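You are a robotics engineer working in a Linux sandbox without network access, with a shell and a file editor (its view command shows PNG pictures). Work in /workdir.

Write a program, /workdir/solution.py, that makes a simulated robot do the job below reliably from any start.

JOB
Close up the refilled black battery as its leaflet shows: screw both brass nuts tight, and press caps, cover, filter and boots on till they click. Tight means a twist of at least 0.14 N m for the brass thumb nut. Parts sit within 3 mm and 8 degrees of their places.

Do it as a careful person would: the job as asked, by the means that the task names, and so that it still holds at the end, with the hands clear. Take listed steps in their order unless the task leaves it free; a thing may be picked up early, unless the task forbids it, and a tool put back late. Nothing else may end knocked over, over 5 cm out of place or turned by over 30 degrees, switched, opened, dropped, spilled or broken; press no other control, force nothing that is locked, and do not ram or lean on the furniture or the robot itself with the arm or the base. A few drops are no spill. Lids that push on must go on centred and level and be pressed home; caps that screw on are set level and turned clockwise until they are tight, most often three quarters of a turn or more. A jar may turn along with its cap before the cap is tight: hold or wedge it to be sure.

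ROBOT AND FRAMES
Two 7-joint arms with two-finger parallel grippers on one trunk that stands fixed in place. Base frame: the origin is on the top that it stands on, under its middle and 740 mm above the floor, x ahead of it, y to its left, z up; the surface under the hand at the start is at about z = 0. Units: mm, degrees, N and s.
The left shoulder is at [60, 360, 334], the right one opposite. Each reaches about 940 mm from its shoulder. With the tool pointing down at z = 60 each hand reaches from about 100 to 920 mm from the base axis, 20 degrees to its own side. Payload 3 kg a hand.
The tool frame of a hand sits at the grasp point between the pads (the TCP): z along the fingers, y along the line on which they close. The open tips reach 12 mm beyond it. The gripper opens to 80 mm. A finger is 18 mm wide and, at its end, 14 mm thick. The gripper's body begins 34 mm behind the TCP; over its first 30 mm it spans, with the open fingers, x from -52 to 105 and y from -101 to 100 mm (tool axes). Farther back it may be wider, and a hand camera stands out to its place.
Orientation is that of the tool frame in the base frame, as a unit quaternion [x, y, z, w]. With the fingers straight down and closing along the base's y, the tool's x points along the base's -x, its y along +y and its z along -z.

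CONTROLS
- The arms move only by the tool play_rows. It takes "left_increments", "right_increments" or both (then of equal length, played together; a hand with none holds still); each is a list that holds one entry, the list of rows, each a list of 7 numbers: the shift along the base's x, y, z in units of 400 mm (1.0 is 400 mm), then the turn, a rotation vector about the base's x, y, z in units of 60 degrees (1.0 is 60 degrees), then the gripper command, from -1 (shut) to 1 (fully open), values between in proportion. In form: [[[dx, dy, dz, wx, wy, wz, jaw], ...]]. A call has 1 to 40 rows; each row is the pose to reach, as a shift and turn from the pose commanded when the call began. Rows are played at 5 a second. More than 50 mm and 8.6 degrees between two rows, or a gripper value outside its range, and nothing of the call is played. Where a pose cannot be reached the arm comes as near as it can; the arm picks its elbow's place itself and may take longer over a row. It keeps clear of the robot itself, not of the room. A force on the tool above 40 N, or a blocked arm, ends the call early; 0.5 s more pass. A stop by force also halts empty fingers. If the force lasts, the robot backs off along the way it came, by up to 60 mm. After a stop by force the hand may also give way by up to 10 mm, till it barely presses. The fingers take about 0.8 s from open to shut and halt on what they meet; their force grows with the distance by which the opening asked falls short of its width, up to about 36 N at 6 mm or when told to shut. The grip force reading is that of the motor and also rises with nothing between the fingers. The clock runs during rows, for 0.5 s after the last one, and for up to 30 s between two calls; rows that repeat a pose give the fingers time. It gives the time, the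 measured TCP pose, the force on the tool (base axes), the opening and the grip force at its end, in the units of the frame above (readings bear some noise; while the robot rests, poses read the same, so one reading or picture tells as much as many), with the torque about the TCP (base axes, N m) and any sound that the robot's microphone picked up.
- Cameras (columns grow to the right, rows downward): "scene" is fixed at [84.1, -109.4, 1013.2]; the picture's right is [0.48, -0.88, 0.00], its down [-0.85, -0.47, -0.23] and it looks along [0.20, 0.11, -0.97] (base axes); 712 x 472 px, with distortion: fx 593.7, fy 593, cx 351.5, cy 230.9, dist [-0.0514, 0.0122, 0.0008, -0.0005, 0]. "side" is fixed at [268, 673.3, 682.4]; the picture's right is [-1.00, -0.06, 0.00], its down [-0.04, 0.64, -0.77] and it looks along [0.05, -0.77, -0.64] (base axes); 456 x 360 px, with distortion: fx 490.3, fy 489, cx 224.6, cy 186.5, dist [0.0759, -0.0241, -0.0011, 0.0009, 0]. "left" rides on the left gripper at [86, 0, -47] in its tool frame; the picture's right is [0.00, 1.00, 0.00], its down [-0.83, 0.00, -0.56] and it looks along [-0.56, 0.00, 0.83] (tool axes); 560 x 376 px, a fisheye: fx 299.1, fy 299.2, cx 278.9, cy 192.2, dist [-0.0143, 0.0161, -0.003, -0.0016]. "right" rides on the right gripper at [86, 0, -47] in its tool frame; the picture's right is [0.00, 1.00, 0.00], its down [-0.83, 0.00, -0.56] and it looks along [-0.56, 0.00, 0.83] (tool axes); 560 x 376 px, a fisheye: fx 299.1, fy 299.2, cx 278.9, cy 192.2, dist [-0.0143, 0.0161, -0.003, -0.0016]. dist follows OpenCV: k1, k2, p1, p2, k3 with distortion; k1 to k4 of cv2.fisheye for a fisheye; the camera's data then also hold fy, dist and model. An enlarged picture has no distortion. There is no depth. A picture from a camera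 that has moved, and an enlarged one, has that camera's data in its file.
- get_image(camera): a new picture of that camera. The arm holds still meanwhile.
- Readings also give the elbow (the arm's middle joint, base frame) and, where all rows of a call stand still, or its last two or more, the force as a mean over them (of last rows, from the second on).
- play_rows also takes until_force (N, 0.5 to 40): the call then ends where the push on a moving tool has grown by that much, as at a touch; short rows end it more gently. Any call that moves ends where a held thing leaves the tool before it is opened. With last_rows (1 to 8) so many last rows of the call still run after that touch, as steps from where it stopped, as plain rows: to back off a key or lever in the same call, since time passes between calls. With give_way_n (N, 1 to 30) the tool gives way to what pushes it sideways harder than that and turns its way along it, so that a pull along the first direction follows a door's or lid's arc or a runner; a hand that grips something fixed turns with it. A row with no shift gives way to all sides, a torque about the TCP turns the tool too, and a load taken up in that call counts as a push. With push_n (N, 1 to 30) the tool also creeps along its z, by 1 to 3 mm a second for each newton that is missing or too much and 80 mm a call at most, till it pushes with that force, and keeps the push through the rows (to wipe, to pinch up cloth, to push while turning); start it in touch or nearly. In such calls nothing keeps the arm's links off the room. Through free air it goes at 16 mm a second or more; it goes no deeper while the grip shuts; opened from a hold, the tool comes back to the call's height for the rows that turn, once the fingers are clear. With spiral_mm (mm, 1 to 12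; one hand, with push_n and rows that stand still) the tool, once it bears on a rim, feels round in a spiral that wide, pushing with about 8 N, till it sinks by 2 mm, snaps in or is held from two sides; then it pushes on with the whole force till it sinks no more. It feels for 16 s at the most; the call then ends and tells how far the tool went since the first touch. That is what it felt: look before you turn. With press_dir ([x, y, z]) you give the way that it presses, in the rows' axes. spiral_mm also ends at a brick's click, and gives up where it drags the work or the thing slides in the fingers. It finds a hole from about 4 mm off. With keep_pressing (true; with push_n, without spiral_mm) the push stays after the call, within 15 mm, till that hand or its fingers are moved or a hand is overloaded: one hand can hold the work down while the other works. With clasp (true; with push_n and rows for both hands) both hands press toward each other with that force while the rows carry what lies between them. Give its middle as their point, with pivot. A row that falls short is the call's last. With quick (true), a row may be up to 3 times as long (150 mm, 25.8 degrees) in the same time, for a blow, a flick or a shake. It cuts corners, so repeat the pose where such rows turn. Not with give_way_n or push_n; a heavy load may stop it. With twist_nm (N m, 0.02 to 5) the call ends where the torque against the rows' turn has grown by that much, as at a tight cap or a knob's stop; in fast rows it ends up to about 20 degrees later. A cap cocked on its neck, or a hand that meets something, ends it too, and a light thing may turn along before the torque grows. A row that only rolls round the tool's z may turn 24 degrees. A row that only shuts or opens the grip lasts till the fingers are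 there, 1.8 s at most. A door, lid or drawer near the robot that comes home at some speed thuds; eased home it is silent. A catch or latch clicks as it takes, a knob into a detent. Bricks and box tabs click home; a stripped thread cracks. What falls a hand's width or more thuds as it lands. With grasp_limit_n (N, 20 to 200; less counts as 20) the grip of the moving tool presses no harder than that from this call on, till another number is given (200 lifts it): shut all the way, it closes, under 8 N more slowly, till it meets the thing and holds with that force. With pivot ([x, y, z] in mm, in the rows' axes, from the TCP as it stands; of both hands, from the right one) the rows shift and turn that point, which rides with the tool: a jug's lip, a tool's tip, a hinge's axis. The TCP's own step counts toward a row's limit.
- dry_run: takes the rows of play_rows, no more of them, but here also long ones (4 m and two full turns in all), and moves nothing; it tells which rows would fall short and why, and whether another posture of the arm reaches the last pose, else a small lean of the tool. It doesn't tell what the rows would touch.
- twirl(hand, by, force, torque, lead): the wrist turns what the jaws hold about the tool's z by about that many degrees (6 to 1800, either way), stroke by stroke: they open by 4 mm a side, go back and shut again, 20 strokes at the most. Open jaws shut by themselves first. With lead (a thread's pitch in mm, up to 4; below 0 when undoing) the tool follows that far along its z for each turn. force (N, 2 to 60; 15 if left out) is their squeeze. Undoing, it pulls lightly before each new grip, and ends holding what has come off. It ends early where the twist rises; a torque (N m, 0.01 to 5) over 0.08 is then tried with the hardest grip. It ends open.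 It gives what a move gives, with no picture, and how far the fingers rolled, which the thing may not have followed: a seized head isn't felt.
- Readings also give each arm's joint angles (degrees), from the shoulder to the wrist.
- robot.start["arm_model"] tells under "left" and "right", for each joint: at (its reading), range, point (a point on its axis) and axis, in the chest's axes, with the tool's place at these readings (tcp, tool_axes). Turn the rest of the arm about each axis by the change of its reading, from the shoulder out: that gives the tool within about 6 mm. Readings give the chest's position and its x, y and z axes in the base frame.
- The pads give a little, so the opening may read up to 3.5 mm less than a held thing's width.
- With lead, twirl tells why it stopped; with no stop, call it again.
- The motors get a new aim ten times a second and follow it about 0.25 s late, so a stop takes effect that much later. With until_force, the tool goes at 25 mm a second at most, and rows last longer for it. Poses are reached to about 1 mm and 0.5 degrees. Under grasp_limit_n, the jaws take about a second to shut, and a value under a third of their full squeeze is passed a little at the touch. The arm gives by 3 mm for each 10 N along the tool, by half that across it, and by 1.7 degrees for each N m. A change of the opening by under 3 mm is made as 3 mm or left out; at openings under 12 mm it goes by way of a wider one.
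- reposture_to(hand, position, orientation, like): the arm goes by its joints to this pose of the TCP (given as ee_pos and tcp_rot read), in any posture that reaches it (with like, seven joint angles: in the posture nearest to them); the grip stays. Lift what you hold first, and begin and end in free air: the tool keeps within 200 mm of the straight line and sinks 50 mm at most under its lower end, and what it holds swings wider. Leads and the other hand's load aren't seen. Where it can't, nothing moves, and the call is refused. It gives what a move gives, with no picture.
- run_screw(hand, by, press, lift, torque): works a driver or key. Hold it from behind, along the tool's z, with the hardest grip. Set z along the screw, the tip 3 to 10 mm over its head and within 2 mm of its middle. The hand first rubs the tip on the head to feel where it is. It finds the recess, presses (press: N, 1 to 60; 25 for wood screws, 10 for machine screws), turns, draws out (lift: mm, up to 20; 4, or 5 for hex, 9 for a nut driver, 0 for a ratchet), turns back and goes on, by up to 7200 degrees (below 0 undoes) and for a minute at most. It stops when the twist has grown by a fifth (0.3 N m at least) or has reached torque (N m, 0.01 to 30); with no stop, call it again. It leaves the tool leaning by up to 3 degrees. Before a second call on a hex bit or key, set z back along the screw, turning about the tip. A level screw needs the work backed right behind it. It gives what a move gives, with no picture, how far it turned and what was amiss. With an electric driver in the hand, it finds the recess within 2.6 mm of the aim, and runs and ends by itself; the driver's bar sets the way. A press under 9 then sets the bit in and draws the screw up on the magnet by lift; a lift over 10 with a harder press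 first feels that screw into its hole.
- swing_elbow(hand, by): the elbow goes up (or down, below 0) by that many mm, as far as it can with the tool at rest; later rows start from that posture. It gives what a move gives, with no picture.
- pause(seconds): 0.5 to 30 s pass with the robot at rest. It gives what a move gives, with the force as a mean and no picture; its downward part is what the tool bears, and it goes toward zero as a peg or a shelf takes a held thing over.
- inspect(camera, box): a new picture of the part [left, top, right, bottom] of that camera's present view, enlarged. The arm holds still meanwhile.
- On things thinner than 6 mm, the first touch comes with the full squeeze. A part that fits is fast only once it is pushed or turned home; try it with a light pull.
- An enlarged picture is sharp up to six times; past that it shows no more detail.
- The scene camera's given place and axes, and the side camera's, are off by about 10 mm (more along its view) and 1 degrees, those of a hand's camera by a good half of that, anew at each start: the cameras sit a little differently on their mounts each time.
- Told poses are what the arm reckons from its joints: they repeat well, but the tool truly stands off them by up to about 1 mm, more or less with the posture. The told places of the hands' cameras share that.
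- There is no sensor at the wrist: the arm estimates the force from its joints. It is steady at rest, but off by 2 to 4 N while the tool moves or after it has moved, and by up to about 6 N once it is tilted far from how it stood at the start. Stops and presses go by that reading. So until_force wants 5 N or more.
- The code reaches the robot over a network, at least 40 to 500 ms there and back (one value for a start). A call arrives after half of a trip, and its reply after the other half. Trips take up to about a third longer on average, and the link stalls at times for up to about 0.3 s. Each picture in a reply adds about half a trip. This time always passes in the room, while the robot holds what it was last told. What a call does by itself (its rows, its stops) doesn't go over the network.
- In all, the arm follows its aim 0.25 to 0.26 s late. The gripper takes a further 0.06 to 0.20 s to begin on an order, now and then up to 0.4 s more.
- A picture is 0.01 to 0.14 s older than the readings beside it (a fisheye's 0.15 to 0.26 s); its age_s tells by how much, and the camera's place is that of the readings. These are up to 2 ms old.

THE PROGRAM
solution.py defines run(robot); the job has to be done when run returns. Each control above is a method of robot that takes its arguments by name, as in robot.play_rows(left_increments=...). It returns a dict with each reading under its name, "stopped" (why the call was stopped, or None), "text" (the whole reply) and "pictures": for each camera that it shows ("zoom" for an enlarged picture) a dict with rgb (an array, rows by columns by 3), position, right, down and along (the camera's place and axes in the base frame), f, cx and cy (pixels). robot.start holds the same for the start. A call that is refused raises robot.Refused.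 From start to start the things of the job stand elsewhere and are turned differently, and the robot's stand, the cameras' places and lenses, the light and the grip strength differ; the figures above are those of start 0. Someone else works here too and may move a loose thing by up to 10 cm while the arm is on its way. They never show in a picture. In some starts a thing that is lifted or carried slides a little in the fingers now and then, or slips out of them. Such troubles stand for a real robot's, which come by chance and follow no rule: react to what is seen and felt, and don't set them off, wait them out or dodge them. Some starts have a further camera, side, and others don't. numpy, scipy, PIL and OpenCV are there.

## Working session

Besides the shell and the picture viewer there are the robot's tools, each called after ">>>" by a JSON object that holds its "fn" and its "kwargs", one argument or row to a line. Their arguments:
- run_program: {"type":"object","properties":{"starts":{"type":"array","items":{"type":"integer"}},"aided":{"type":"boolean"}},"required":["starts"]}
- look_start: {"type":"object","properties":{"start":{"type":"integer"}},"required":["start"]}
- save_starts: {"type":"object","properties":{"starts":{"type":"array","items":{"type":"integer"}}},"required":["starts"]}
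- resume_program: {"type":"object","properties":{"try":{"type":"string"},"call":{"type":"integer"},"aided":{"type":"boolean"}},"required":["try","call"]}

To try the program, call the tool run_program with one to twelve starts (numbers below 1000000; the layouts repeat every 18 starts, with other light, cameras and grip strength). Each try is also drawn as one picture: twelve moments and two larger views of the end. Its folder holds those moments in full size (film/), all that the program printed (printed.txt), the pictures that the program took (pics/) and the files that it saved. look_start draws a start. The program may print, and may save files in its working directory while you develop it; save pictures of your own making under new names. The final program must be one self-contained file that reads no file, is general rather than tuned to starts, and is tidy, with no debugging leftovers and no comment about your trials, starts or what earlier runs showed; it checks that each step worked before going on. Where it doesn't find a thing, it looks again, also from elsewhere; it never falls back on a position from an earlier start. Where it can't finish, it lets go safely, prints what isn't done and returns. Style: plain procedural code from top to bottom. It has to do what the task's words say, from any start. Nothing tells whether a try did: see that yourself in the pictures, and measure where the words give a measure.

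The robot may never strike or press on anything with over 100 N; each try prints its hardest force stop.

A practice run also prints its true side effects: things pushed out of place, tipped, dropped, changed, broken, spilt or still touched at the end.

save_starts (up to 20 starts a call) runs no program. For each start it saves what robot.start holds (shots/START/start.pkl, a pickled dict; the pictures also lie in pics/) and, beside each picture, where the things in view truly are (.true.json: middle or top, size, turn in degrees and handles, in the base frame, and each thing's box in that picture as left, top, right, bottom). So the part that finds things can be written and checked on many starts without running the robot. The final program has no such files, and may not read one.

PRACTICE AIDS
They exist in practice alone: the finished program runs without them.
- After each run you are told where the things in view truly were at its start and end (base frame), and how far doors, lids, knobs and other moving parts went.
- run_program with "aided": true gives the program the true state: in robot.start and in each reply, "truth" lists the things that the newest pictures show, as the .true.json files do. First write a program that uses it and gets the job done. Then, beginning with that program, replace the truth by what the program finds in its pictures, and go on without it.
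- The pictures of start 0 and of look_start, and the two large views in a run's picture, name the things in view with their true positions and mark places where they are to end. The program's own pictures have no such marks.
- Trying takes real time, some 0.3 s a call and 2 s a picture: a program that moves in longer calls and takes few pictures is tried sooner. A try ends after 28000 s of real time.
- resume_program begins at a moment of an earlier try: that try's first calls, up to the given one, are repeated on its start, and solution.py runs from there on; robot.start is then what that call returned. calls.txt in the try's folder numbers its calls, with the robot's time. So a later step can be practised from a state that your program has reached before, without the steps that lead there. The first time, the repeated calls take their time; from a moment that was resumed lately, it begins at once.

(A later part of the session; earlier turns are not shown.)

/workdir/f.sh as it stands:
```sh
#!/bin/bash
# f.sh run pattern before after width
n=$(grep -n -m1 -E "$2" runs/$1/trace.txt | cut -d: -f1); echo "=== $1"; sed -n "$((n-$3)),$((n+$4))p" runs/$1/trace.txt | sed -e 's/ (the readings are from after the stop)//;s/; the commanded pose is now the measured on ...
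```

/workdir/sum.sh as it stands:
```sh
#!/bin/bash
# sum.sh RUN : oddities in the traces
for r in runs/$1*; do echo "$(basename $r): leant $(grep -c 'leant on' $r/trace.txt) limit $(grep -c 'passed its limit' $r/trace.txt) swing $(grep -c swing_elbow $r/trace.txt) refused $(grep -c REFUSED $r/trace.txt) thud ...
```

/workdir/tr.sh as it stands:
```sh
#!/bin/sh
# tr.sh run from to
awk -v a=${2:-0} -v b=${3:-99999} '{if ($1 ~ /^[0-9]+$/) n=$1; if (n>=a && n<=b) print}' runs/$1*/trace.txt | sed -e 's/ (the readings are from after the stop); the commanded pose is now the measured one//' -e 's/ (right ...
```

>>> {"fn": "run_program", "kwargs": {
  "starts": [66,67,68,69,70,71,72,73,74,75,76,80],
  "aided": true
}}

```text
start 66: the program ran to its end; ended at 1326 s after 752 calls; force stops 0; side effects: none; picture: runs/031_start66/film.png
truly, at the start (base frame, mm): refilled battery middle [296.0, -20.0, 58.0], turned -92.0 degrees; terminal spacer middle [217.0, 36.0, 5.0], turned -63.0 degrees; terminal spacer middle [245.0, -139.0, 5.0], turned -81.0 degrees; rubber valve cap middle [371.0, 47.0, 6.0], turned 111.0 degrees; rubber valve cap middle [464.0, -14.0, 6.0], turned 165.0 degrees; rubber valve cap middle [214.0, -55.0, 6.0], turned -36.0 degrees; rubber valve cap middle [445.0, 79.0, 6.0], turned -21.0 degrees; rubber valve cap middle [311.0, 268.0, 6.0], turned -144.0 degrees; rubber valve cap middle [212.0, 261.0, 6.0], turned -29.0 degrees; long valve cover middle [293.0, 168.0, 7.0], turned -135.0 degrees; white vent filter middle [446.0, -203.0, 9.0], turned 153.0 degrees; brass thumb nut middle [372.0, -9.0, 6.0], turned -65.0 degrees; brass thumb nut middle [426.0, -21.0, 6.0], turned 35.0 degrees; red terminal boot middle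 [412.0, 162.0, 15.0], turned 41.0 degrees; black terminal boot middle [182.0, 139.0, 15.0], turned 38.0 degrees; leaflet middle [600.0, -103.0, 133.0], turned -94.0 degrees
truly, at the end (base frame, mm): refilled battery middle [297.0, -20.0, 58.0], turned -92.0 degrees; terminal spacer middle [325.0, -82.0, 98.0], turned -58.0 degrees; terminal spacer middle [329.0, 41.0, 98.0], turned -72.0 degrees; rubber valve cap middle [277.0, -54.0, 86.0], turned -136.0 degrees; rubber valve cap middle [279.0, 16.0, 86.0], turned -117.0 degrees; rubber valve cap middle [277.0, -78.0, 86.0], turned -96.0 degrees; rubber valve cap middle [280.0, 39.0, 86.0], turned 79.0 degrees; rubber valve cap middle [279.0, -8.0, 86.0], turned -137.0 degrees; rubber valve cap middle [278.0, -31.0, 86.0], turned 49.0 degrees; long valve cover middle [278.0, -19.0, 87.0], turned -91.0 degrees; white vent filter middle [328.0, -21.0, 95.0], turned 130.0 degrees; brass thumb nut middle [325.0, -82.0, 108.0], turned 167.0 degrees; brass thumb nut middle [329.0, 40.0, 108.0], turned -66.0 degrees; red terminal boot middle [329.0, 40.0, 105.0], turned 17.0 degrees; black terminal boot middle [325.0, -82.0, 105.0], turned 19.0 degrees
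cap: the cap slipped out of the fingers
The battery is closed up.

start 67: the program ran to its end; ended at 1914 s after 1091 calls; force stops 1, the hardest at 40 N; side effects: none; picture: runs/031_start67/film.png
truly, at the start (base frame, mm): refilled battery middle [301.0, -122.0, 58.0], turned 8.0 degrees; terminal spacer middle [233.0, 101.0, 5.0], turned 28.0 degrees; terminal spacer middle [193.0, -184.0, 5.0], turned -56.0 degrees; rubber valve cap middle [237.0, 141.0, 6.0], turned -43.0 degrees; rubber valve cap middle [407.0, 138.0, 6.0], turned 178.0 degrees; rubber valve cap middle [143.0, 68.0, 6.0], turned 12.0 degrees; rubber valve cap middle [397.0, 179.0, 6.0], turned 169.0 degrees; rubber valve cap middle [278.0, 236.0, 6.0], turned -15.0 degrees; rubber valve cap middle [43.0, 75.0, 6.0], turned -73.0 degrees; long valve cover middle [385.0, 37.0, 7.0], turned -94.0 degrees; white vent filter middle [374.0, -253.0, 9.0], turned -80.0 degrees; brass thumb nut middle [424.0, -231.0, 6.0], turned 165.0 degrees; brass thumb nut middle [316.0, -246.0, 6.0], turned 141.0 degrees; red terminal boot middle [282.0, 36.0, 15.0], turned 128.0 degrees; black terminal boot middle [287.0, -38.0, 15.0], turned 81.0 degrees; plate pack middle [371.0, -316.0, 60.0], turned -90.0 degrees
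truly, at the end (base frame, mm): refilled battery middle [291.0, -80.0, 58.0], turned 10.0 degrees; terminal spacer middle [346.0, -40.0, 98.0], turned -31.0 degrees; terminal spacer middle [225.0, -60.0, 98.0], turned 124.0 degrees; rubber valve cap middle [306.0, -97.0, 86.0], turned -90.0 degrees; rubber valve cap middle [260.0, -105.0, 86.0], turned 65.0 degrees; rubber valve cap middle [283.0, -101.0, 86.0], turned -46.0 degrees; rubber valve cap middle [236.0, -109.0, 86.0], turned 62.0 degrees; rubber valve cap middle [329.0, -93.0, 86.0], turned -113.0 degrees; rubber valve cap middle [352.0, -88.0, 86.0], turned -138.0 degrees; long valve cover middle [294.0, -99.0, 87.0], turned 10.0 degrees; white vent filter middle [286.0, -49.0, 95.0], turned -111.0 degrees; brass thumb nut middle [226.0, -61.0, 108.0], turned -48.0 degrees; red terminal boot middle [226.0, -61.0, 105.0], turned 12.0 degrees; black terminal boot middle [346.0, -40.0, 105.0], turned 88.0 degrees
cap: the fingers did not close on the cap
cover: the cover sits askew in the fingers
spacer: the spacer sits askew in the fingers
nut: the nut is not down
black boot: the black boot rests otherwise than it seemed from afar
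black boot: the black boot rests otherwise than it seemed from afar
black boot: the black boot rests otherwise than it seemed from afar
red boot: the red boot is no longer where it was seen
The battery is closed up.

start 68: the program ran to its end; ended at 994 s after 579 calls; force stops 0; side effects: none; picture: runs/031_start68/film.png
truly, at the start (base frame, mm): refilled battery middle [298.0, -20.0, 58.0], turned -90.0 degrees; terminal spacer middle [219.0, 86.0, 5.0], turned 131.0 degrees; terminal spacer middle [399.0, -194.0, 5.0], turned -58.0 degrees; rubber valve cap middle [269.0, 164.0, 6.0], turned 148.0 degrees; rubber valve cap middle [236.0, 239.0, 6.0], turned -2.0 degrees; rubber valve cap middle [408.0, 25.0, 6.0], turned 53.0 degrees; rubber valve cap middle [218.0, 131.0, 6.0], turned -122.0 degrees; rubber valve cap middle [249.0, -143.0, 6.0], turned -48.0 degrees; rubber valve cap middle [435.0, 171.0, 6.0], turned 19.0 degrees; long valve cover middle [365.0, 205.0, 7.0], turned 77.0 degrees; white vent filter middle [168.0, -90.0, 9.0], turned 133.0 degrees; brass thumb nut middle [385.0, 99.0, 6.0], turned -145.0 degrees; brass thumb nut middle [189.0, -175.0, 6.0], turned 137.0 degrees; red terminal boot middle [295.0, -180.0, 15.0], turned 78.0 degrees; black terminal boot middle [418.0, -137.0, 15.0], turned -4.0 degrees; steel knurled nut middle [287.0, 468.0, 138.0], turned -78.0 degrees
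truly, at the end (base frame, mm): refilled battery middle [300.0, -20.0, 58.0], turned -90.0 degrees; terminal spacer middle [330.0, -81.0, 98.0], turned 133.0 degrees; terminal spacer middle [330.0, 42.0, 98.0], turned -54.0 degrees; rubber valve cap middle [280.0, 15.0, 86.0], turned 102.0 degrees; rubber valve cap middle [280.0, 39.0, 86.0], turned -25.0 degrees; rubber valve cap middle [281.0, -55.0, 86.0], turned -18.0 degrees; rubber valve cap middle [280.0, -8.0, 86.0], turned -116.0 degrees; rubber valve cap middle [281.0, -79.0, 86.0], turned 22.0 degrees; rubber valve cap middle [281.0, -32.0, 86.0], turned 89.0 degrees; long valve cover middle [281.0, -20.0, 87.0], turned 91.0 degrees; white vent filter middle [331.0, -20.0, 95.0], turned 136.0 degrees; brass thumb nut middle [329.0, 41.0, 108.0], turned -146.0 degrees; brass thumb nut middle [330.0, -81.0, 108.0], turned 145.0 degrees; red terminal boot middle [329.0, 41.0, 105.0], turned 88.0 degrees; black terminal boot middle [330.0, -81.0, 105.0], turned 79.0 degrees
The battery is closed up.

start 69: the program ran to its end; ended at 1489 s after 839 calls; force stops 0; side effects: none; picture: runs/031_start69/film.png
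truly, at the start (base frame, mm): refilled battery middle [136.0, 115.0, 58.0], turned 16.0 degrees; terminal spacer middle [421.0, -192.0, 5.0], turned -91.0 degrees; terminal spacer middle [238.0, -321.0, 5.0], turned -45.0 degrees; rubber valve cap middle [474.0, -46.0, 6.0], turned 66.0 degrees; rubber valve cap middle [245.0, -265.0, 6.0], turned -5.0 degrees; rubber valve cap middle [465.0, -162.0, 6.0], turned -15.0 degrees; rubber valve cap middle [379.0, -232.0, 6.0], turned -168.0 degrees; rubber valve cap middle [273.0, 85.0, 6.0], turned 23.0 degrees; rubber valve cap middle [180.0, 6.0, 6.0], turned -149.0 degrees; long valve cover middle [374.0, 131.0, 7.0], turned -64.0 degrees; white vent filter middle [255.0, -127.0, 9.0], turned 49.0 degrees; brass thumb nut middle [88.0, -97.0, 6.0], turned -127.0 degrees; brass thumb nut middle [310.0, -332.0, 6.0], turned 37.0 degrees; red terminal boot middle [355.0, -53.0, 15.0], turned 12.0 degrees; black terminal boot middle [425.0, -233.0, 15.0], turned -139.0 degrees; leaflet middle [623.0, -54.0, 133.0], turned -87.0 degrees
truly, at the end (base frame, mm): refilled battery middle [134.0, 115.0, 58.0], turned 18.0 degrees; terminal spacer middle [67.0, 125.0, 98.0], turned -24.0 degrees; terminal spacer middle [183.0, 163.0, 98.0], turned 2.0 degrees; rubber valve cap middle [196.0, 115.0, 86.0], turned 172.0 degrees; rubber valve cap middle [174.0, 108.0, 86.0], turned -71.0 degrees; rubber valve cap middle [107.0, 86.0, 86.0], turned 157.0 degrees; rubber valve cap middle [151.0, 101.0, 86.0], turned -175.0 degrees; rubber valve cap middle [129.0, 94.0, 86.0], turned 95.0 degrees; rubber valve cap middle [84.0, 79.0, 86.0], turned -62.0 degrees; long valve cover middle [140.0, 97.0, 87.0], turned 18.0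 degrees; white vent filter middle [125.0, 145.0, 95.0], turned 69.0 degrees; brass thumb nut middle [67.0, 125.0, 108.0], turned 1.0 degrees; brass thumb nut middle [183.0, 163.0, 108.0], turned -3.0 degrees; red terminal boot middle [67.0, 125.0, 105.0], turned 78.0 degrees; black terminal boot middle [183.0, 163.0, 105.0], turned -146.0 degrees
cap: the cap slipped out of the fingers
spacer: the spacer slipped out of the fingers
The battery is closed up.

start 70: the program ran to its end; ended at 2897 s after 1909 calls; force stops 1, the hardest at 40 N; side effects: none; picture: runs/031_start70/film.png
truly, at the start (base frame, mm): refilled battery middle [292.0, -64.0, 58.0], turned 90.0 degrees; terminal spacer middle [431.0, -211.0, 5.0], turned -168.0 degrees; terminal spacer middle [201.0, -139.0, 5.0], turned -178.0 degrees; rubber valve cap middle [91.0, 160.0, 6.0], turned -95.0 degrees; rubber valve cap middle [237.0, 158.0, 6.0], turned 160.0 degrees; rubber valve cap middle [178.0, 141.0, 6.0], turned 96.0 degrees; rubber valve cap middle [135.0, -107.0, 6.0], turned -125.0 degrees; rubber valve cap middle [179.0, -98.0, 6.0], turned -140.0 degrees; rubber valve cap middle [386.0, 85.0, 6.0], turned 159.0 degrees; long valve cover middle [441.0, 39.0, 7.0], turned 85.0 degrees; white vent filter middle [281.0, -276.0, 9.0], turned 63.0 degrees; brass thumb nut middle [80.0, -242.0, 6.0], turned -173.0 degrees; brass thumb nut middle [309.0, 42.0, 6.0], turned -103.0 degrees; red terminal boot middle [367.0, -183.0, 15.0], turned 121.0 degrees; black terminal boot middle [207.0, -200.0, 15.0], turned -41.0 degrees; leaflet middle [604.0, -95.0, 133.0], turned -89.0 degrees
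truly, at the end (base frame, mm): refilled battery middle [287.0, -61.0, 58.0], turned 90.0 degrees; terminal spacer middle [431.0, -211.0, 5.0], turned -168.0 degrees; terminal spacer middle [201.0, -139.0, 5.0], turned -178.0 degrees; rubber valve cap middle [91.0, 160.0, 6.0], turned -95.0 degrees; rubber valve cap middle [237.0, 158.0, 6.0], turned 160.0 degrees; rubber valve cap middle [178.0, 141.0, 6.0], turned 96.0 degrees; rubber valve cap middle [356.0, 136.0, 6.0], turned -61.0 degrees; rubber valve cap middle [306.0, -96.0, 86.0], turned -70.0 degrees; rubber valve cap middle [306.0, -120.0, 86.0], turned 52.0 degrees; long valve cover middle [441.0, 39.0, 7.0], turned 85.0 degrees; white vent filter middle [281.0, -276.0, 9.0], turned 63.0 degrees; brass thumb nut middle [80.0, -242.0, 6.0], turned -173.0 degrees; brass thumb nut middle [309.0, 42.0, 6.0], turned -103.0 degrees; red terminal boot middle [367.0, -183.0, 15.0], turned 121.0 degrees; black terminal boot middle [207.0, -200.0, 15.0], turned -41.0 degrees
cap: the cap does not go onto its place
cap: the cap does not go onto its place
cap: the cap is no longer where it was seen
cap: the cap does not go onto its place
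cap: the cap does not go onto its place
cap: the cap does not go onto its place
cap: the cap does not go onto its place
cap: the cap sits askew in the fingers
cap: the cap does not go onto its place
cap: the arm fell short of its aim
cap: the cap does not go onto its place
cap: the cap does not go onto its place
cap: the cap sits askew in the fingers
cap: the cap does not go onto its place
cap: the cap does not go onto its place
cap: the cap does not go onto its place
cap: the cap does not go onto its place
cap: the cap does not go onto its place
Not done: cap, cap, cap, cap, cover, filter, spacer, spacer, nut, nut, black boot, red boot

start 71: the program ran to its end; ended at 1379 s after 773 calls; force stops 1, the hardest at 40 N; side effects: none; picture: runs/031_start71/film.png
truly, at the start (base frame, mm): refilled battery middle [274.0, -56.0, 58.0], turned 98.0 degrees; terminal spacer middle [390.0, -122.0, 5.0], turned -24.0 degrees; terminal spacer middle [432.0, -242.0, 5.0], turned 137.0 degrees; rubber valve cap middle [168.0, 148.0, 6.0], turned 142.0 degrees; rubber valve cap middle [216.0, 96.0, 6.0], turned 134.0 degrees; rubber valve cap middle [267.0, 238.0, 6.0], turned 150.0 degrees; rubber valve cap middle [215.0, 225.0, 6.0], turned 6.0 degrees; rubber valve cap middle [148.0, 4.0, 6.0], turned 18.0 degrees; rubber valve cap middle [194.0, -144.0, 6.0], turned 137.0 degrees; long valve cover middle [370.0, 184.0, 7.0], turned -79.0 degrees; white vent filter middle [316.0, -250.0, 9.0], turned 79.0 degrees; brass thumb nut middle [366.0, -84.0, 6.0], turned -3.0 degrees; brass thumb nut middle [394.0, -238.0, 6.0], turned -174.0 degrees; red terminal boot middle [323.0, -202.0, 15.0], turned -145.0 degrees; black terminal boot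 middle [94.0, -46.0, 15.0], turned -138.0 degrees; leaflet middle [604.0, 64.0, 133.0], turned -86.0 degrees
truly, at the end (base frame, mm): refilled battery middle [272.0, -55.0, 58.0], turned 98.0 degrees; terminal spacer middle [251.0, -119.0, 98.0], turned 44.0 degrees; terminal spacer middle [233.0, 1.0, 98.0], turned 69.0 degrees; rubber valve cap middle [289.0, -41.0, 86.0], turned 113.0 degrees; rubber valve cap middle [292.0, -64.0, 86.0], turned 140.0 degrees; rubber valve cap middle [286.0, -18.0, 86.0], turned -10.0 degrees; rubber valve cap middle [299.0, -111.0, 86.0], turned -17.0 degrees; rubber valve cap middle [282.0, 6.0, 86.0], turned 166.0 degrees; long valve cover middle [291.0, -53.0, 87.0], turned -82.0 degrees; white vent filter middle [241.0, -60.0, 95.0], turned 122.0 degrees; brass thumb nut middle [233.0, 1.0, 108.0], turned -106.0 degrees; brass thumb nut middle [251.0, -120.0, 108.0], turned -162.0 degrees; red terminal boot middle [251.0, -120.0, 105.0], turned -149.0 degrees; black terminal boot middle [233.0, 1.0, 105.0], turned 168.0 degrees
black boot: the arm fell short of its aim
black boot: the black boot slipped out of the fingers
The battery is closed up.

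start 72: the program ran to its end; ended at 1439 s after 830 calls; force stops 0; side effects: none; picture: runs/031_start72/film.png
truly, at the start (base frame, mm): refilled battery middle [305.0, 13.0, 58.0], turned 96.0 degrees; terminal spacer middle [248.0, -257.0, 5.0], turned -154.0 degrees; terminal spacer middle [325.0, -209.0, 5.0], turned -71.0 degrees; rubber valve cap middle [385.0, 208.0, 6.0], turned 132.0 degrees; rubber valve cap middle [204.0, 106.0, 6.0], turned -94.0 degrees; rubber valve cap middle [209.0, 1.0, 6.0], turned 18.0 degrees; rubber valve cap middle [216.0, 46.0, 6.0], turned 117.0 degrees; rubber valve cap middle [171.0, 117.0, 6.0], turned -31.0 degrees; rubber valve cap middle [159.0, 184.0, 6.0], turned -177.0 degrees; long valve cover middle [413.0, 69.0, 7.0], turned -100.0 degrees; white vent filter middle [110.0, 26.0, 9.0], turned -26.0 degrees; brass thumb nut middle [284.0, 141.0, 6.0], turned 70.0 degrees; brass thumb nut middle [359.0, -166.0, 6.0], turned -42.0 degrees; red terminal boot middle [171.0, 50.0, 15.0], turned 145.0 degrees; black terminal boot middle [349.0, -257.0, 15.0], turned -1.0 degrees; leaflet middle [589.0, -37.0, 133.0], turned -87.0 degrees
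truly, at the end (base frame, mm): refilled battery middle [303.0, 13.0, 58.0], turned 96.0 degrees; terminal spacer middle [267.0, 70.0, 98.0], turned 140.0 degrees; terminal spacer middle [281.0, -51.0, 98.0], turned -81.0 degrees; rubber valve cap middle [326.0, -20.0, 86.0], turned 118.0 degrees; rubber valve cap middle [321.0, 27.0, 86.0], turned 172.0 degrees; rubber valve cap middle [318.0, 50.0, 86.0], turned 8.0 degrees; rubber valve cap middle [316.0, 74.0, 86.0], turned 169.0 degrees; rubber valve cap middle [324.0, 4.0, 86.0], turned -121.0 degrees; rubber valve cap middle [329.0, -43.0, 86.0], turned 159.0 degrees; long valve cover middle [322.0, 15.0, 87.0], turned -83.0 degrees; white vent filter middle [273.0, 10.0, 95.0], turned -63.0 degrees; brass thumb nut middle [267.0, 71.0, 108.0], turned 45.0 degrees; brass thumb nut middle [281.0, -51.0, 108.0], turned -51.0 degrees; red terminal boot middle [281.0, -51.0, 105.0], turned 79.0 degrees; black terminal boot middle [267.0, 71.0, 105.0], turned 48.0 degrees
cap: the cap is no longer where it was seen
spacer: the hand met something on its way down
The battery is closed up.

start 73: the program ran to its end; ended at 1296 s after 751 calls; force stops 0; side effects: none; picture: runs/031_start73/film.png
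truly, at the start (base frame, mm): refilled battery middle [228.0, -80.0, 58.0], turned -85.0 degrees; terminal spacer middle [120.0, -168.0, 5.0], turned -69.0 degrees; terminal spacer middle [91.0, 0.0, 5.0], turned 20.0 degrees; rubber valve cap middle [198.0, 122.0, 6.0], turned -62.0 degrees; rubber valve cap middle [440.0, 117.0, 6.0], turned -37.0 degrees; rubber valve cap middle [307.0, -129.0, 6.0], turned 129.0 degrees; rubber valve cap middle [142.0, 131.0, 6.0], turned 157.0 degrees; rubber valve cap middle [309.0, -69.0, 6.0], turned 167.0 degrees; rubber valve cap middle [60.0, -56.0, 6.0], turned 155.0 degrees; long valve cover middle [319.0, 234.0, 7.0], turned -80.0 degrees; white vent filter middle [259.0, 57.0, 9.0], turned 147.0 degrees; brass thumb nut middle [141.0, -66.0, 6.0], turned 107.0 degrees; brass thumb nut middle [297.0, -205.0, 6.0], turned -123.0 degrees; red terminal boot middle [21.0, -100.0, 15.0], turned 156.0 degrees; black terminal boot middle [334.0, -292.0, 15.0], turned 146.0 degrees; leaflet middle [555.0, -145.0, 133.0], turned -87.0 degrees
truly, at the end (base frame, mm): refilled battery middle [231.0, -79.0, 58.0], turned -84.0 degrees; terminal spacer middle [266.0, -137.0, 98.0], turned -37.0 degrees; terminal spacer middle [255.0, -16.0, 98.0], turned 17.0 degrees; rubber valve cap middle [209.0, -46.0, 86.0], turned -87.0 degrees; rubber valve cap middle [211.0, -70.0, 86.0], turned 44.0 degrees; rubber valve cap middle [218.0, -140.0, 86.0], turned 143.0 degrees; rubber valve cap middle [206.0, -23.0, 86.0], turned 133.0 degrees; rubber valve cap middle [213.0, -93.0, 86.0], turned 146.0 degrees; long valve cover middle [212.0, -81.0, 87.0], turned -85.0 degrees; white vent filter middle [262.0, -76.0, 95.0], turned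 165.0 degrees; brass thumb nut middle [267.0, -137.0, 108.0], turned 119.0 degrees; brass thumb nut middle [255.0, -16.0, 108.0], turned -163.0 degrees; red terminal boot middle [255.0, -16.0, 105.0], turned 95.0 degrees; black terminal boot middle [267.0, -137.0, 105.0], turned -152.0 degrees
cap: the cap is no longer where it was seen
cap: the arm fell short of its aim
red boot: the red boot slipped out of the fingers
The battery is closed up.

start 74: the program ran to its end; ended at 1304 s after 679 calls; force stops 0; side effects: none; picture: runs/031_start74/film.png
truly, at the start (base frame, mm): refilled battery middle [152.0, -78.0, 58.0], turned 154.0 degrees; terminal spacer middle [186.0, 66.0, 5.0], turned 163.0 degrees; terminal spacer middle [340.0, -122.0, 5.0], turned -28.0 degrees; rubber valve cap middle [245.0, 35.0, 6.0], turned 8.0 degrees; rubber valve cap middle [226.0, -178.0, 6.0], turned -71.0 degrees; rubber valve cap middle [369.0, -70.0, 6.0], turned 38.0 degrees; rubber valve cap middle [-3.0, -198.0, 6.0], turned 154.0 degrees; rubber valve cap middle [382.0, 16.0, 6.0], turned -52.0 degrees; rubber valve cap middle [355.0, -238.0, 6.0], turned -14.0 degrees; long valve cover middle [331.0, 77.0, 7.0], turned -90.0 degrees; white vent filter middle [186.0, -298.0, 9.0], turned -85.0 degrees; brass thumb nut middle [290.0, -259.0, 6.0], turned 98.0 degrees; brass thumb nut middle [158.0, -250.0, 6.0], turned -143.0 degrees; red terminal boot middle [243.0, -244.0, 15.0], turned 106.0 degrees; black terminal boot middle [375.0, -293.0, 15.0], turned 41.0 degrees; leaflet middle [553.0, -54.0, 133.0], turned -86.0 degrees
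truly, at the end (base frame, mm): refilled battery middle [152.0, -79.0, 58.0], turned 154.0 degrees; terminal spacer middle [84.0, -79.0, 98.0], turned 110.0 degrees; terminal spacer middle [193.0, -133.0, 98.0], turned -23.0 degrees; rubber valve cap middle [192.0, -78.0, 86.0], turned 87.0 degrees; rubber valve cap middle [108.0, -36.0, 86.0], turned -169.0 degrees; rubber valve cap middle [171.0, -67.0, 86.0], turned -21.0 degrees; rubber valve cap middle [129.0, -47.0, 86.0], turned 44.0 degrees; rubber valve cap middle [150.0, -57.0, 86.0], turned -80.0 degrees; rubber valve cap middle [213.0, -88.0, 86.0], turned 75.0 degrees; long valve cover middle [160.0, -62.0, 87.0], turned -26.0 degrees; white vent filter middle [138.0, -107.0, 95.0], turned -83.0 degrees; brass thumb nut middle [193.0, -133.0, 108.0], turned -156.0 degrees; brass thumb nut middle [84.0, -79.0, 108.0], turned -161.0 degrees; red terminal boot middle [193.0, -133.0, 105.0], turned 160.0 degrees; black terminal boot middle [84.0, -79.0, 105.0], turned -18.0 degrees
The battery is closed up.

start 75: the program ran to its end; ended at 1300 s after 747 calls; force stops 0; side effects: none; picture: runs/031_start75/film.png
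truly, at the start (base frame, mm): refilled battery middle [214.0, -45.0, 58.0], turned 114.0 degrees; terminal spacer middle [114.0, -65.0, 5.0], turned -130.0 degrees; terminal spacer middle [94.0, -113.0, 5.0], turned -61.0 degrees; rubber valve cap middle [383.0, 111.0, 6.0], turned 177.0 degrees; rubber valve cap middle [410.0, -43.0, 6.0], turned 86.0 degrees; rubber valve cap middle [154.0, 152.0, 6.0], turned -132.0 degrees; rubber valve cap middle [60.0, -214.0, 6.0], turned 94.0 degrees; rubber valve cap middle [276.0, -201.0, 6.0], turned -174.0 degrees; rubber valve cap middle [384.0, -78.0, 6.0], turned -115.0 degrees; long valve cover middle [237.0, 161.0, 7.0], turned -96.0 degrees; white vent filter middle [364.0, -173.0, 9.0], turned 60.0 degrees; brass thumb nut middle [333.0, -303.0, 6.0], turned 86.0 degrees; brass thumb nut middle [330.0, -111.0, 6.0], turned -168.0 degrees; red terminal boot middle [320.0, -46.0, 15.0], turned 117.0 degrees; black terminal boot middle [114.0, -205.0, 15.0], turned 52.0 degrees; leaflet middle [544.0, -167.0, 133.0], turned -91.0 degrees
truly, at the end (base frame, mm): refilled battery middle [214.0, -46.0, 58.0], turned 114.0 degrees; terminal spacer middle [212.0, -114.0, 98.0], turned -152.0 degrees; long valve cover middle [231.0, -38.0, 87.0], turned -66.0 degrees; white vent filter middle [186.0, -59.0, 95.0], turned -42.0 degrees; brass thumb nut middle [162.0, -3.0, 108.0], turned 94.0 degrees; brass thumb nut middle [212.0, -114.0, 108.0], turned 153.0 degrees; red terminal boot middle [212.0, -114.0, 105.0], turned 112.0 degrees; black terminal boot middle [162.0, -3.0, 105.0], turned -45.0 degrees
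cap: the arm fell short of its aim
nut: the nut is no longer where it was seen
The battery is closed up.

start 76: the program ran to its end; ended at 4349 s after 1977 calls; force stops 0; side effects: none; picture: runs/031_start76/film.png
truly, at the start (base frame, mm): refilled battery middle [261.0, -30.0, 58.0], turned -101.0 degrees; terminal spacer middle [358.0, 87.0, 5.0], turned 176.0 degrees; terminal spacer middle [149.0, 8.0, 5.0], turned 50.0 degrees; rubber valve cap middle [398.0, 0.0, 6.0], turned 83.0 degrees; rubber valve cap middle [352.0, 181.0, 6.0], turned -33.0 degrees; rubber valve cap middle [398.0, 55.0, 6.0], turned 76.0 degrees; rubber valve cap middle [254.0, 138.0, 6.0], turned 163.0 degrees; rubber valve cap middle [210.0, 184.0, 6.0], turned -179.0 degrees; rubber valve cap middle [241.0, 261.0, 6.0], turned 127.0 degrees; long valve cover middle [126.0, 198.0, 7.0], turned 89.0 degrees; white vent filter middle [432.0, 18.0, 9.0], turned 64.0 degrees; brass thumb nut middle [348.0, -47.0, 6.0], turned -102.0 degrees; brass thumb nut middle [352.0, -185.0, 6.0], turned 35.0 degrees; red terminal boot middle [130.0, -148.0, 15.0], turned 163.0 degrees; black terminal boot middle [403.0, -64.0, 15.0], turned 16.0 degrees; leaflet middle [611.0, -10.0, 133.0], turned -83.0 degrees
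truly, at the end (base frame, mm): refilled battery middle [261.0, -30.0, 58.0], turned -101.0 degrees; terminal spacer middle [358.0, 87.0, 5.0], turned 176.0 degrees; terminal spacer middle [149.0, 8.0, 5.0], turned 50.0 degrees; rubber valve cap middle [236.0, -61.0, 86.0], turned 1.0 degrees; rubber valve cap middle [249.0, 8.0, 86.0], turned -63.0 degrees; rubber valve cap middle [245.0, -15.0, 86.0], turned 5.0 degrees; rubber valve cap middle [240.0, -38.0, 86.0], turned 9.0 degrees; rubber valve cap middle [254.0, 31.0, 86.0], turned 140.0 degrees; rubber valve cap middle [204.0, 201.0, 6.0], turned 150.0 degrees; long valve cover middle [126.0, 198.0, 7.0], turned 89.0 degrees; white vent filter middle [432.0, 18.0, 9.0], turned 64.0 degrees; brass thumb nut middle [348.0, -47.0, 6.0], turned -102.0 degrees; brass thumb nut middle [352.0, -185.0, 6.0], turned 35.0 degrees; red terminal boot middle [130.0, -148.0, 15.0], turned 163.0 degrees; black terminal boot middle [403.0, -64.0, 15.0], turned 16.0 degrees
cap: the cap is no longer where it was seen
cap: stopped in row 6 (left hand): the arm was blocked (arm near the other arm); the commanded pose is now the measured one
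cap: no hand can get at the cap
cap: no hand can get at the cap
cap: no hand can get at the cap
cap: no hand can get at the cap
cap: no hand can get at the cap
cap: no hand can get at the cap
cap: the cap slipped out of the fingers
Not done: cap, cover, filter, spacer, spacer, nut, nut, black boot, red boot

start 80: the program ran to its end; ended at 2125 s after 1208 calls; force stops 2, the hardest at 154 N; side effects: none; picture: runs/031_start80/film.png
truly, at the start (base frame, mm): refilled battery middle [56.0, 160.0, 58.0], turned -121.0 degrees; terminal spacer middle [287.0, 265.0, 5.0], turned 55.0 degrees; terminal spacer middle [342.0, 361.0, 5.0], turned -16.0 degrees; rubber valve cap middle [335.0, 104.0, 6.0], turned -174.0 degrees; rubber valve cap middle [165.0, 442.0, 6.0], turned 67.0 degrees; rubber valve cap middle [73.0, 517.0, 6.0], turned 160.0 degrees; rubber valve cap middle [283.0, 332.0, 6.0], turned -34.0 degrees; rubber valve cap middle [214.0, 104.0, 6.0], turned -47.0 degrees; rubber valve cap middle [220.0, 342.0, 6.0], turned 88.0 degrees; long valve cover middle [253.0, 472.0, 7.0], turned 90.0 degrees; white vent filter middle [224.0, 301.0, 9.0], turned 163.0 degrees; brass thumb nut middle [340.0, 402.0, 6.0], turned 33.0 degrees; brass thumb nut middle [325.0, 9.0, 6.0], turned -133.0 degrees; red terminal boot middle [382.0, 122.0, 15.0], turned 83.0 degrees; black terminal boot middle [117.0, 24.0, 15.0], turned 57.0 degrees; leaflet middle [539.0, 177.0, 133.0], turned -91.0 degrees
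truly, at the end (base frame, mm): refilled battery middle [58.0, 159.0, 58.0], turned -120.0 degrees; terminal spacer middle [114.0, 197.0, 98.0], turned 17.0 degrees; terminal spacer middle [53.0, 92.0, 98.0], turned 133.0 degrees; rubber valve cap middle [59.0, 199.0, 86.0], turned -172.0 degrees; rubber valve cap middle [71.0, 219.0, 86.0], turned -94.0 degrees; rubber valve cap middle [47.0, 179.0, 86.0], turned -161.0 degrees; rubber valve cap middle [35.0, 158.0, 86.0], turned -99.0 degrees; long valve cover middle [41.0, 168.0, 87.0], turned -120.0 degrees; white vent filter middle [84.0, 143.0, 95.0], turned -179.0 degrees; brass thumb nut middle [53.0, 91.0, 108.0], turned 134.0 degrees; brass thumb nut middle [114.0, 196.0, 108.0], turned -158.0 degrees; red terminal boot middle [114.0, 196.0, 105.0], turned 145.0 degrees; black terminal boot middle [53.0, 91.0, 105.0], turned 142.0 degrees
cap: the cap does not go onto its place
cap: the cap rests otherwise than it seemed from afar
cap: the cap slipped out of the fingers
cap: stopped in row 3 (left hand): the arm was blocked (arm near the other arm); the commanded pose is now the measured one
The battery is closed up.
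```

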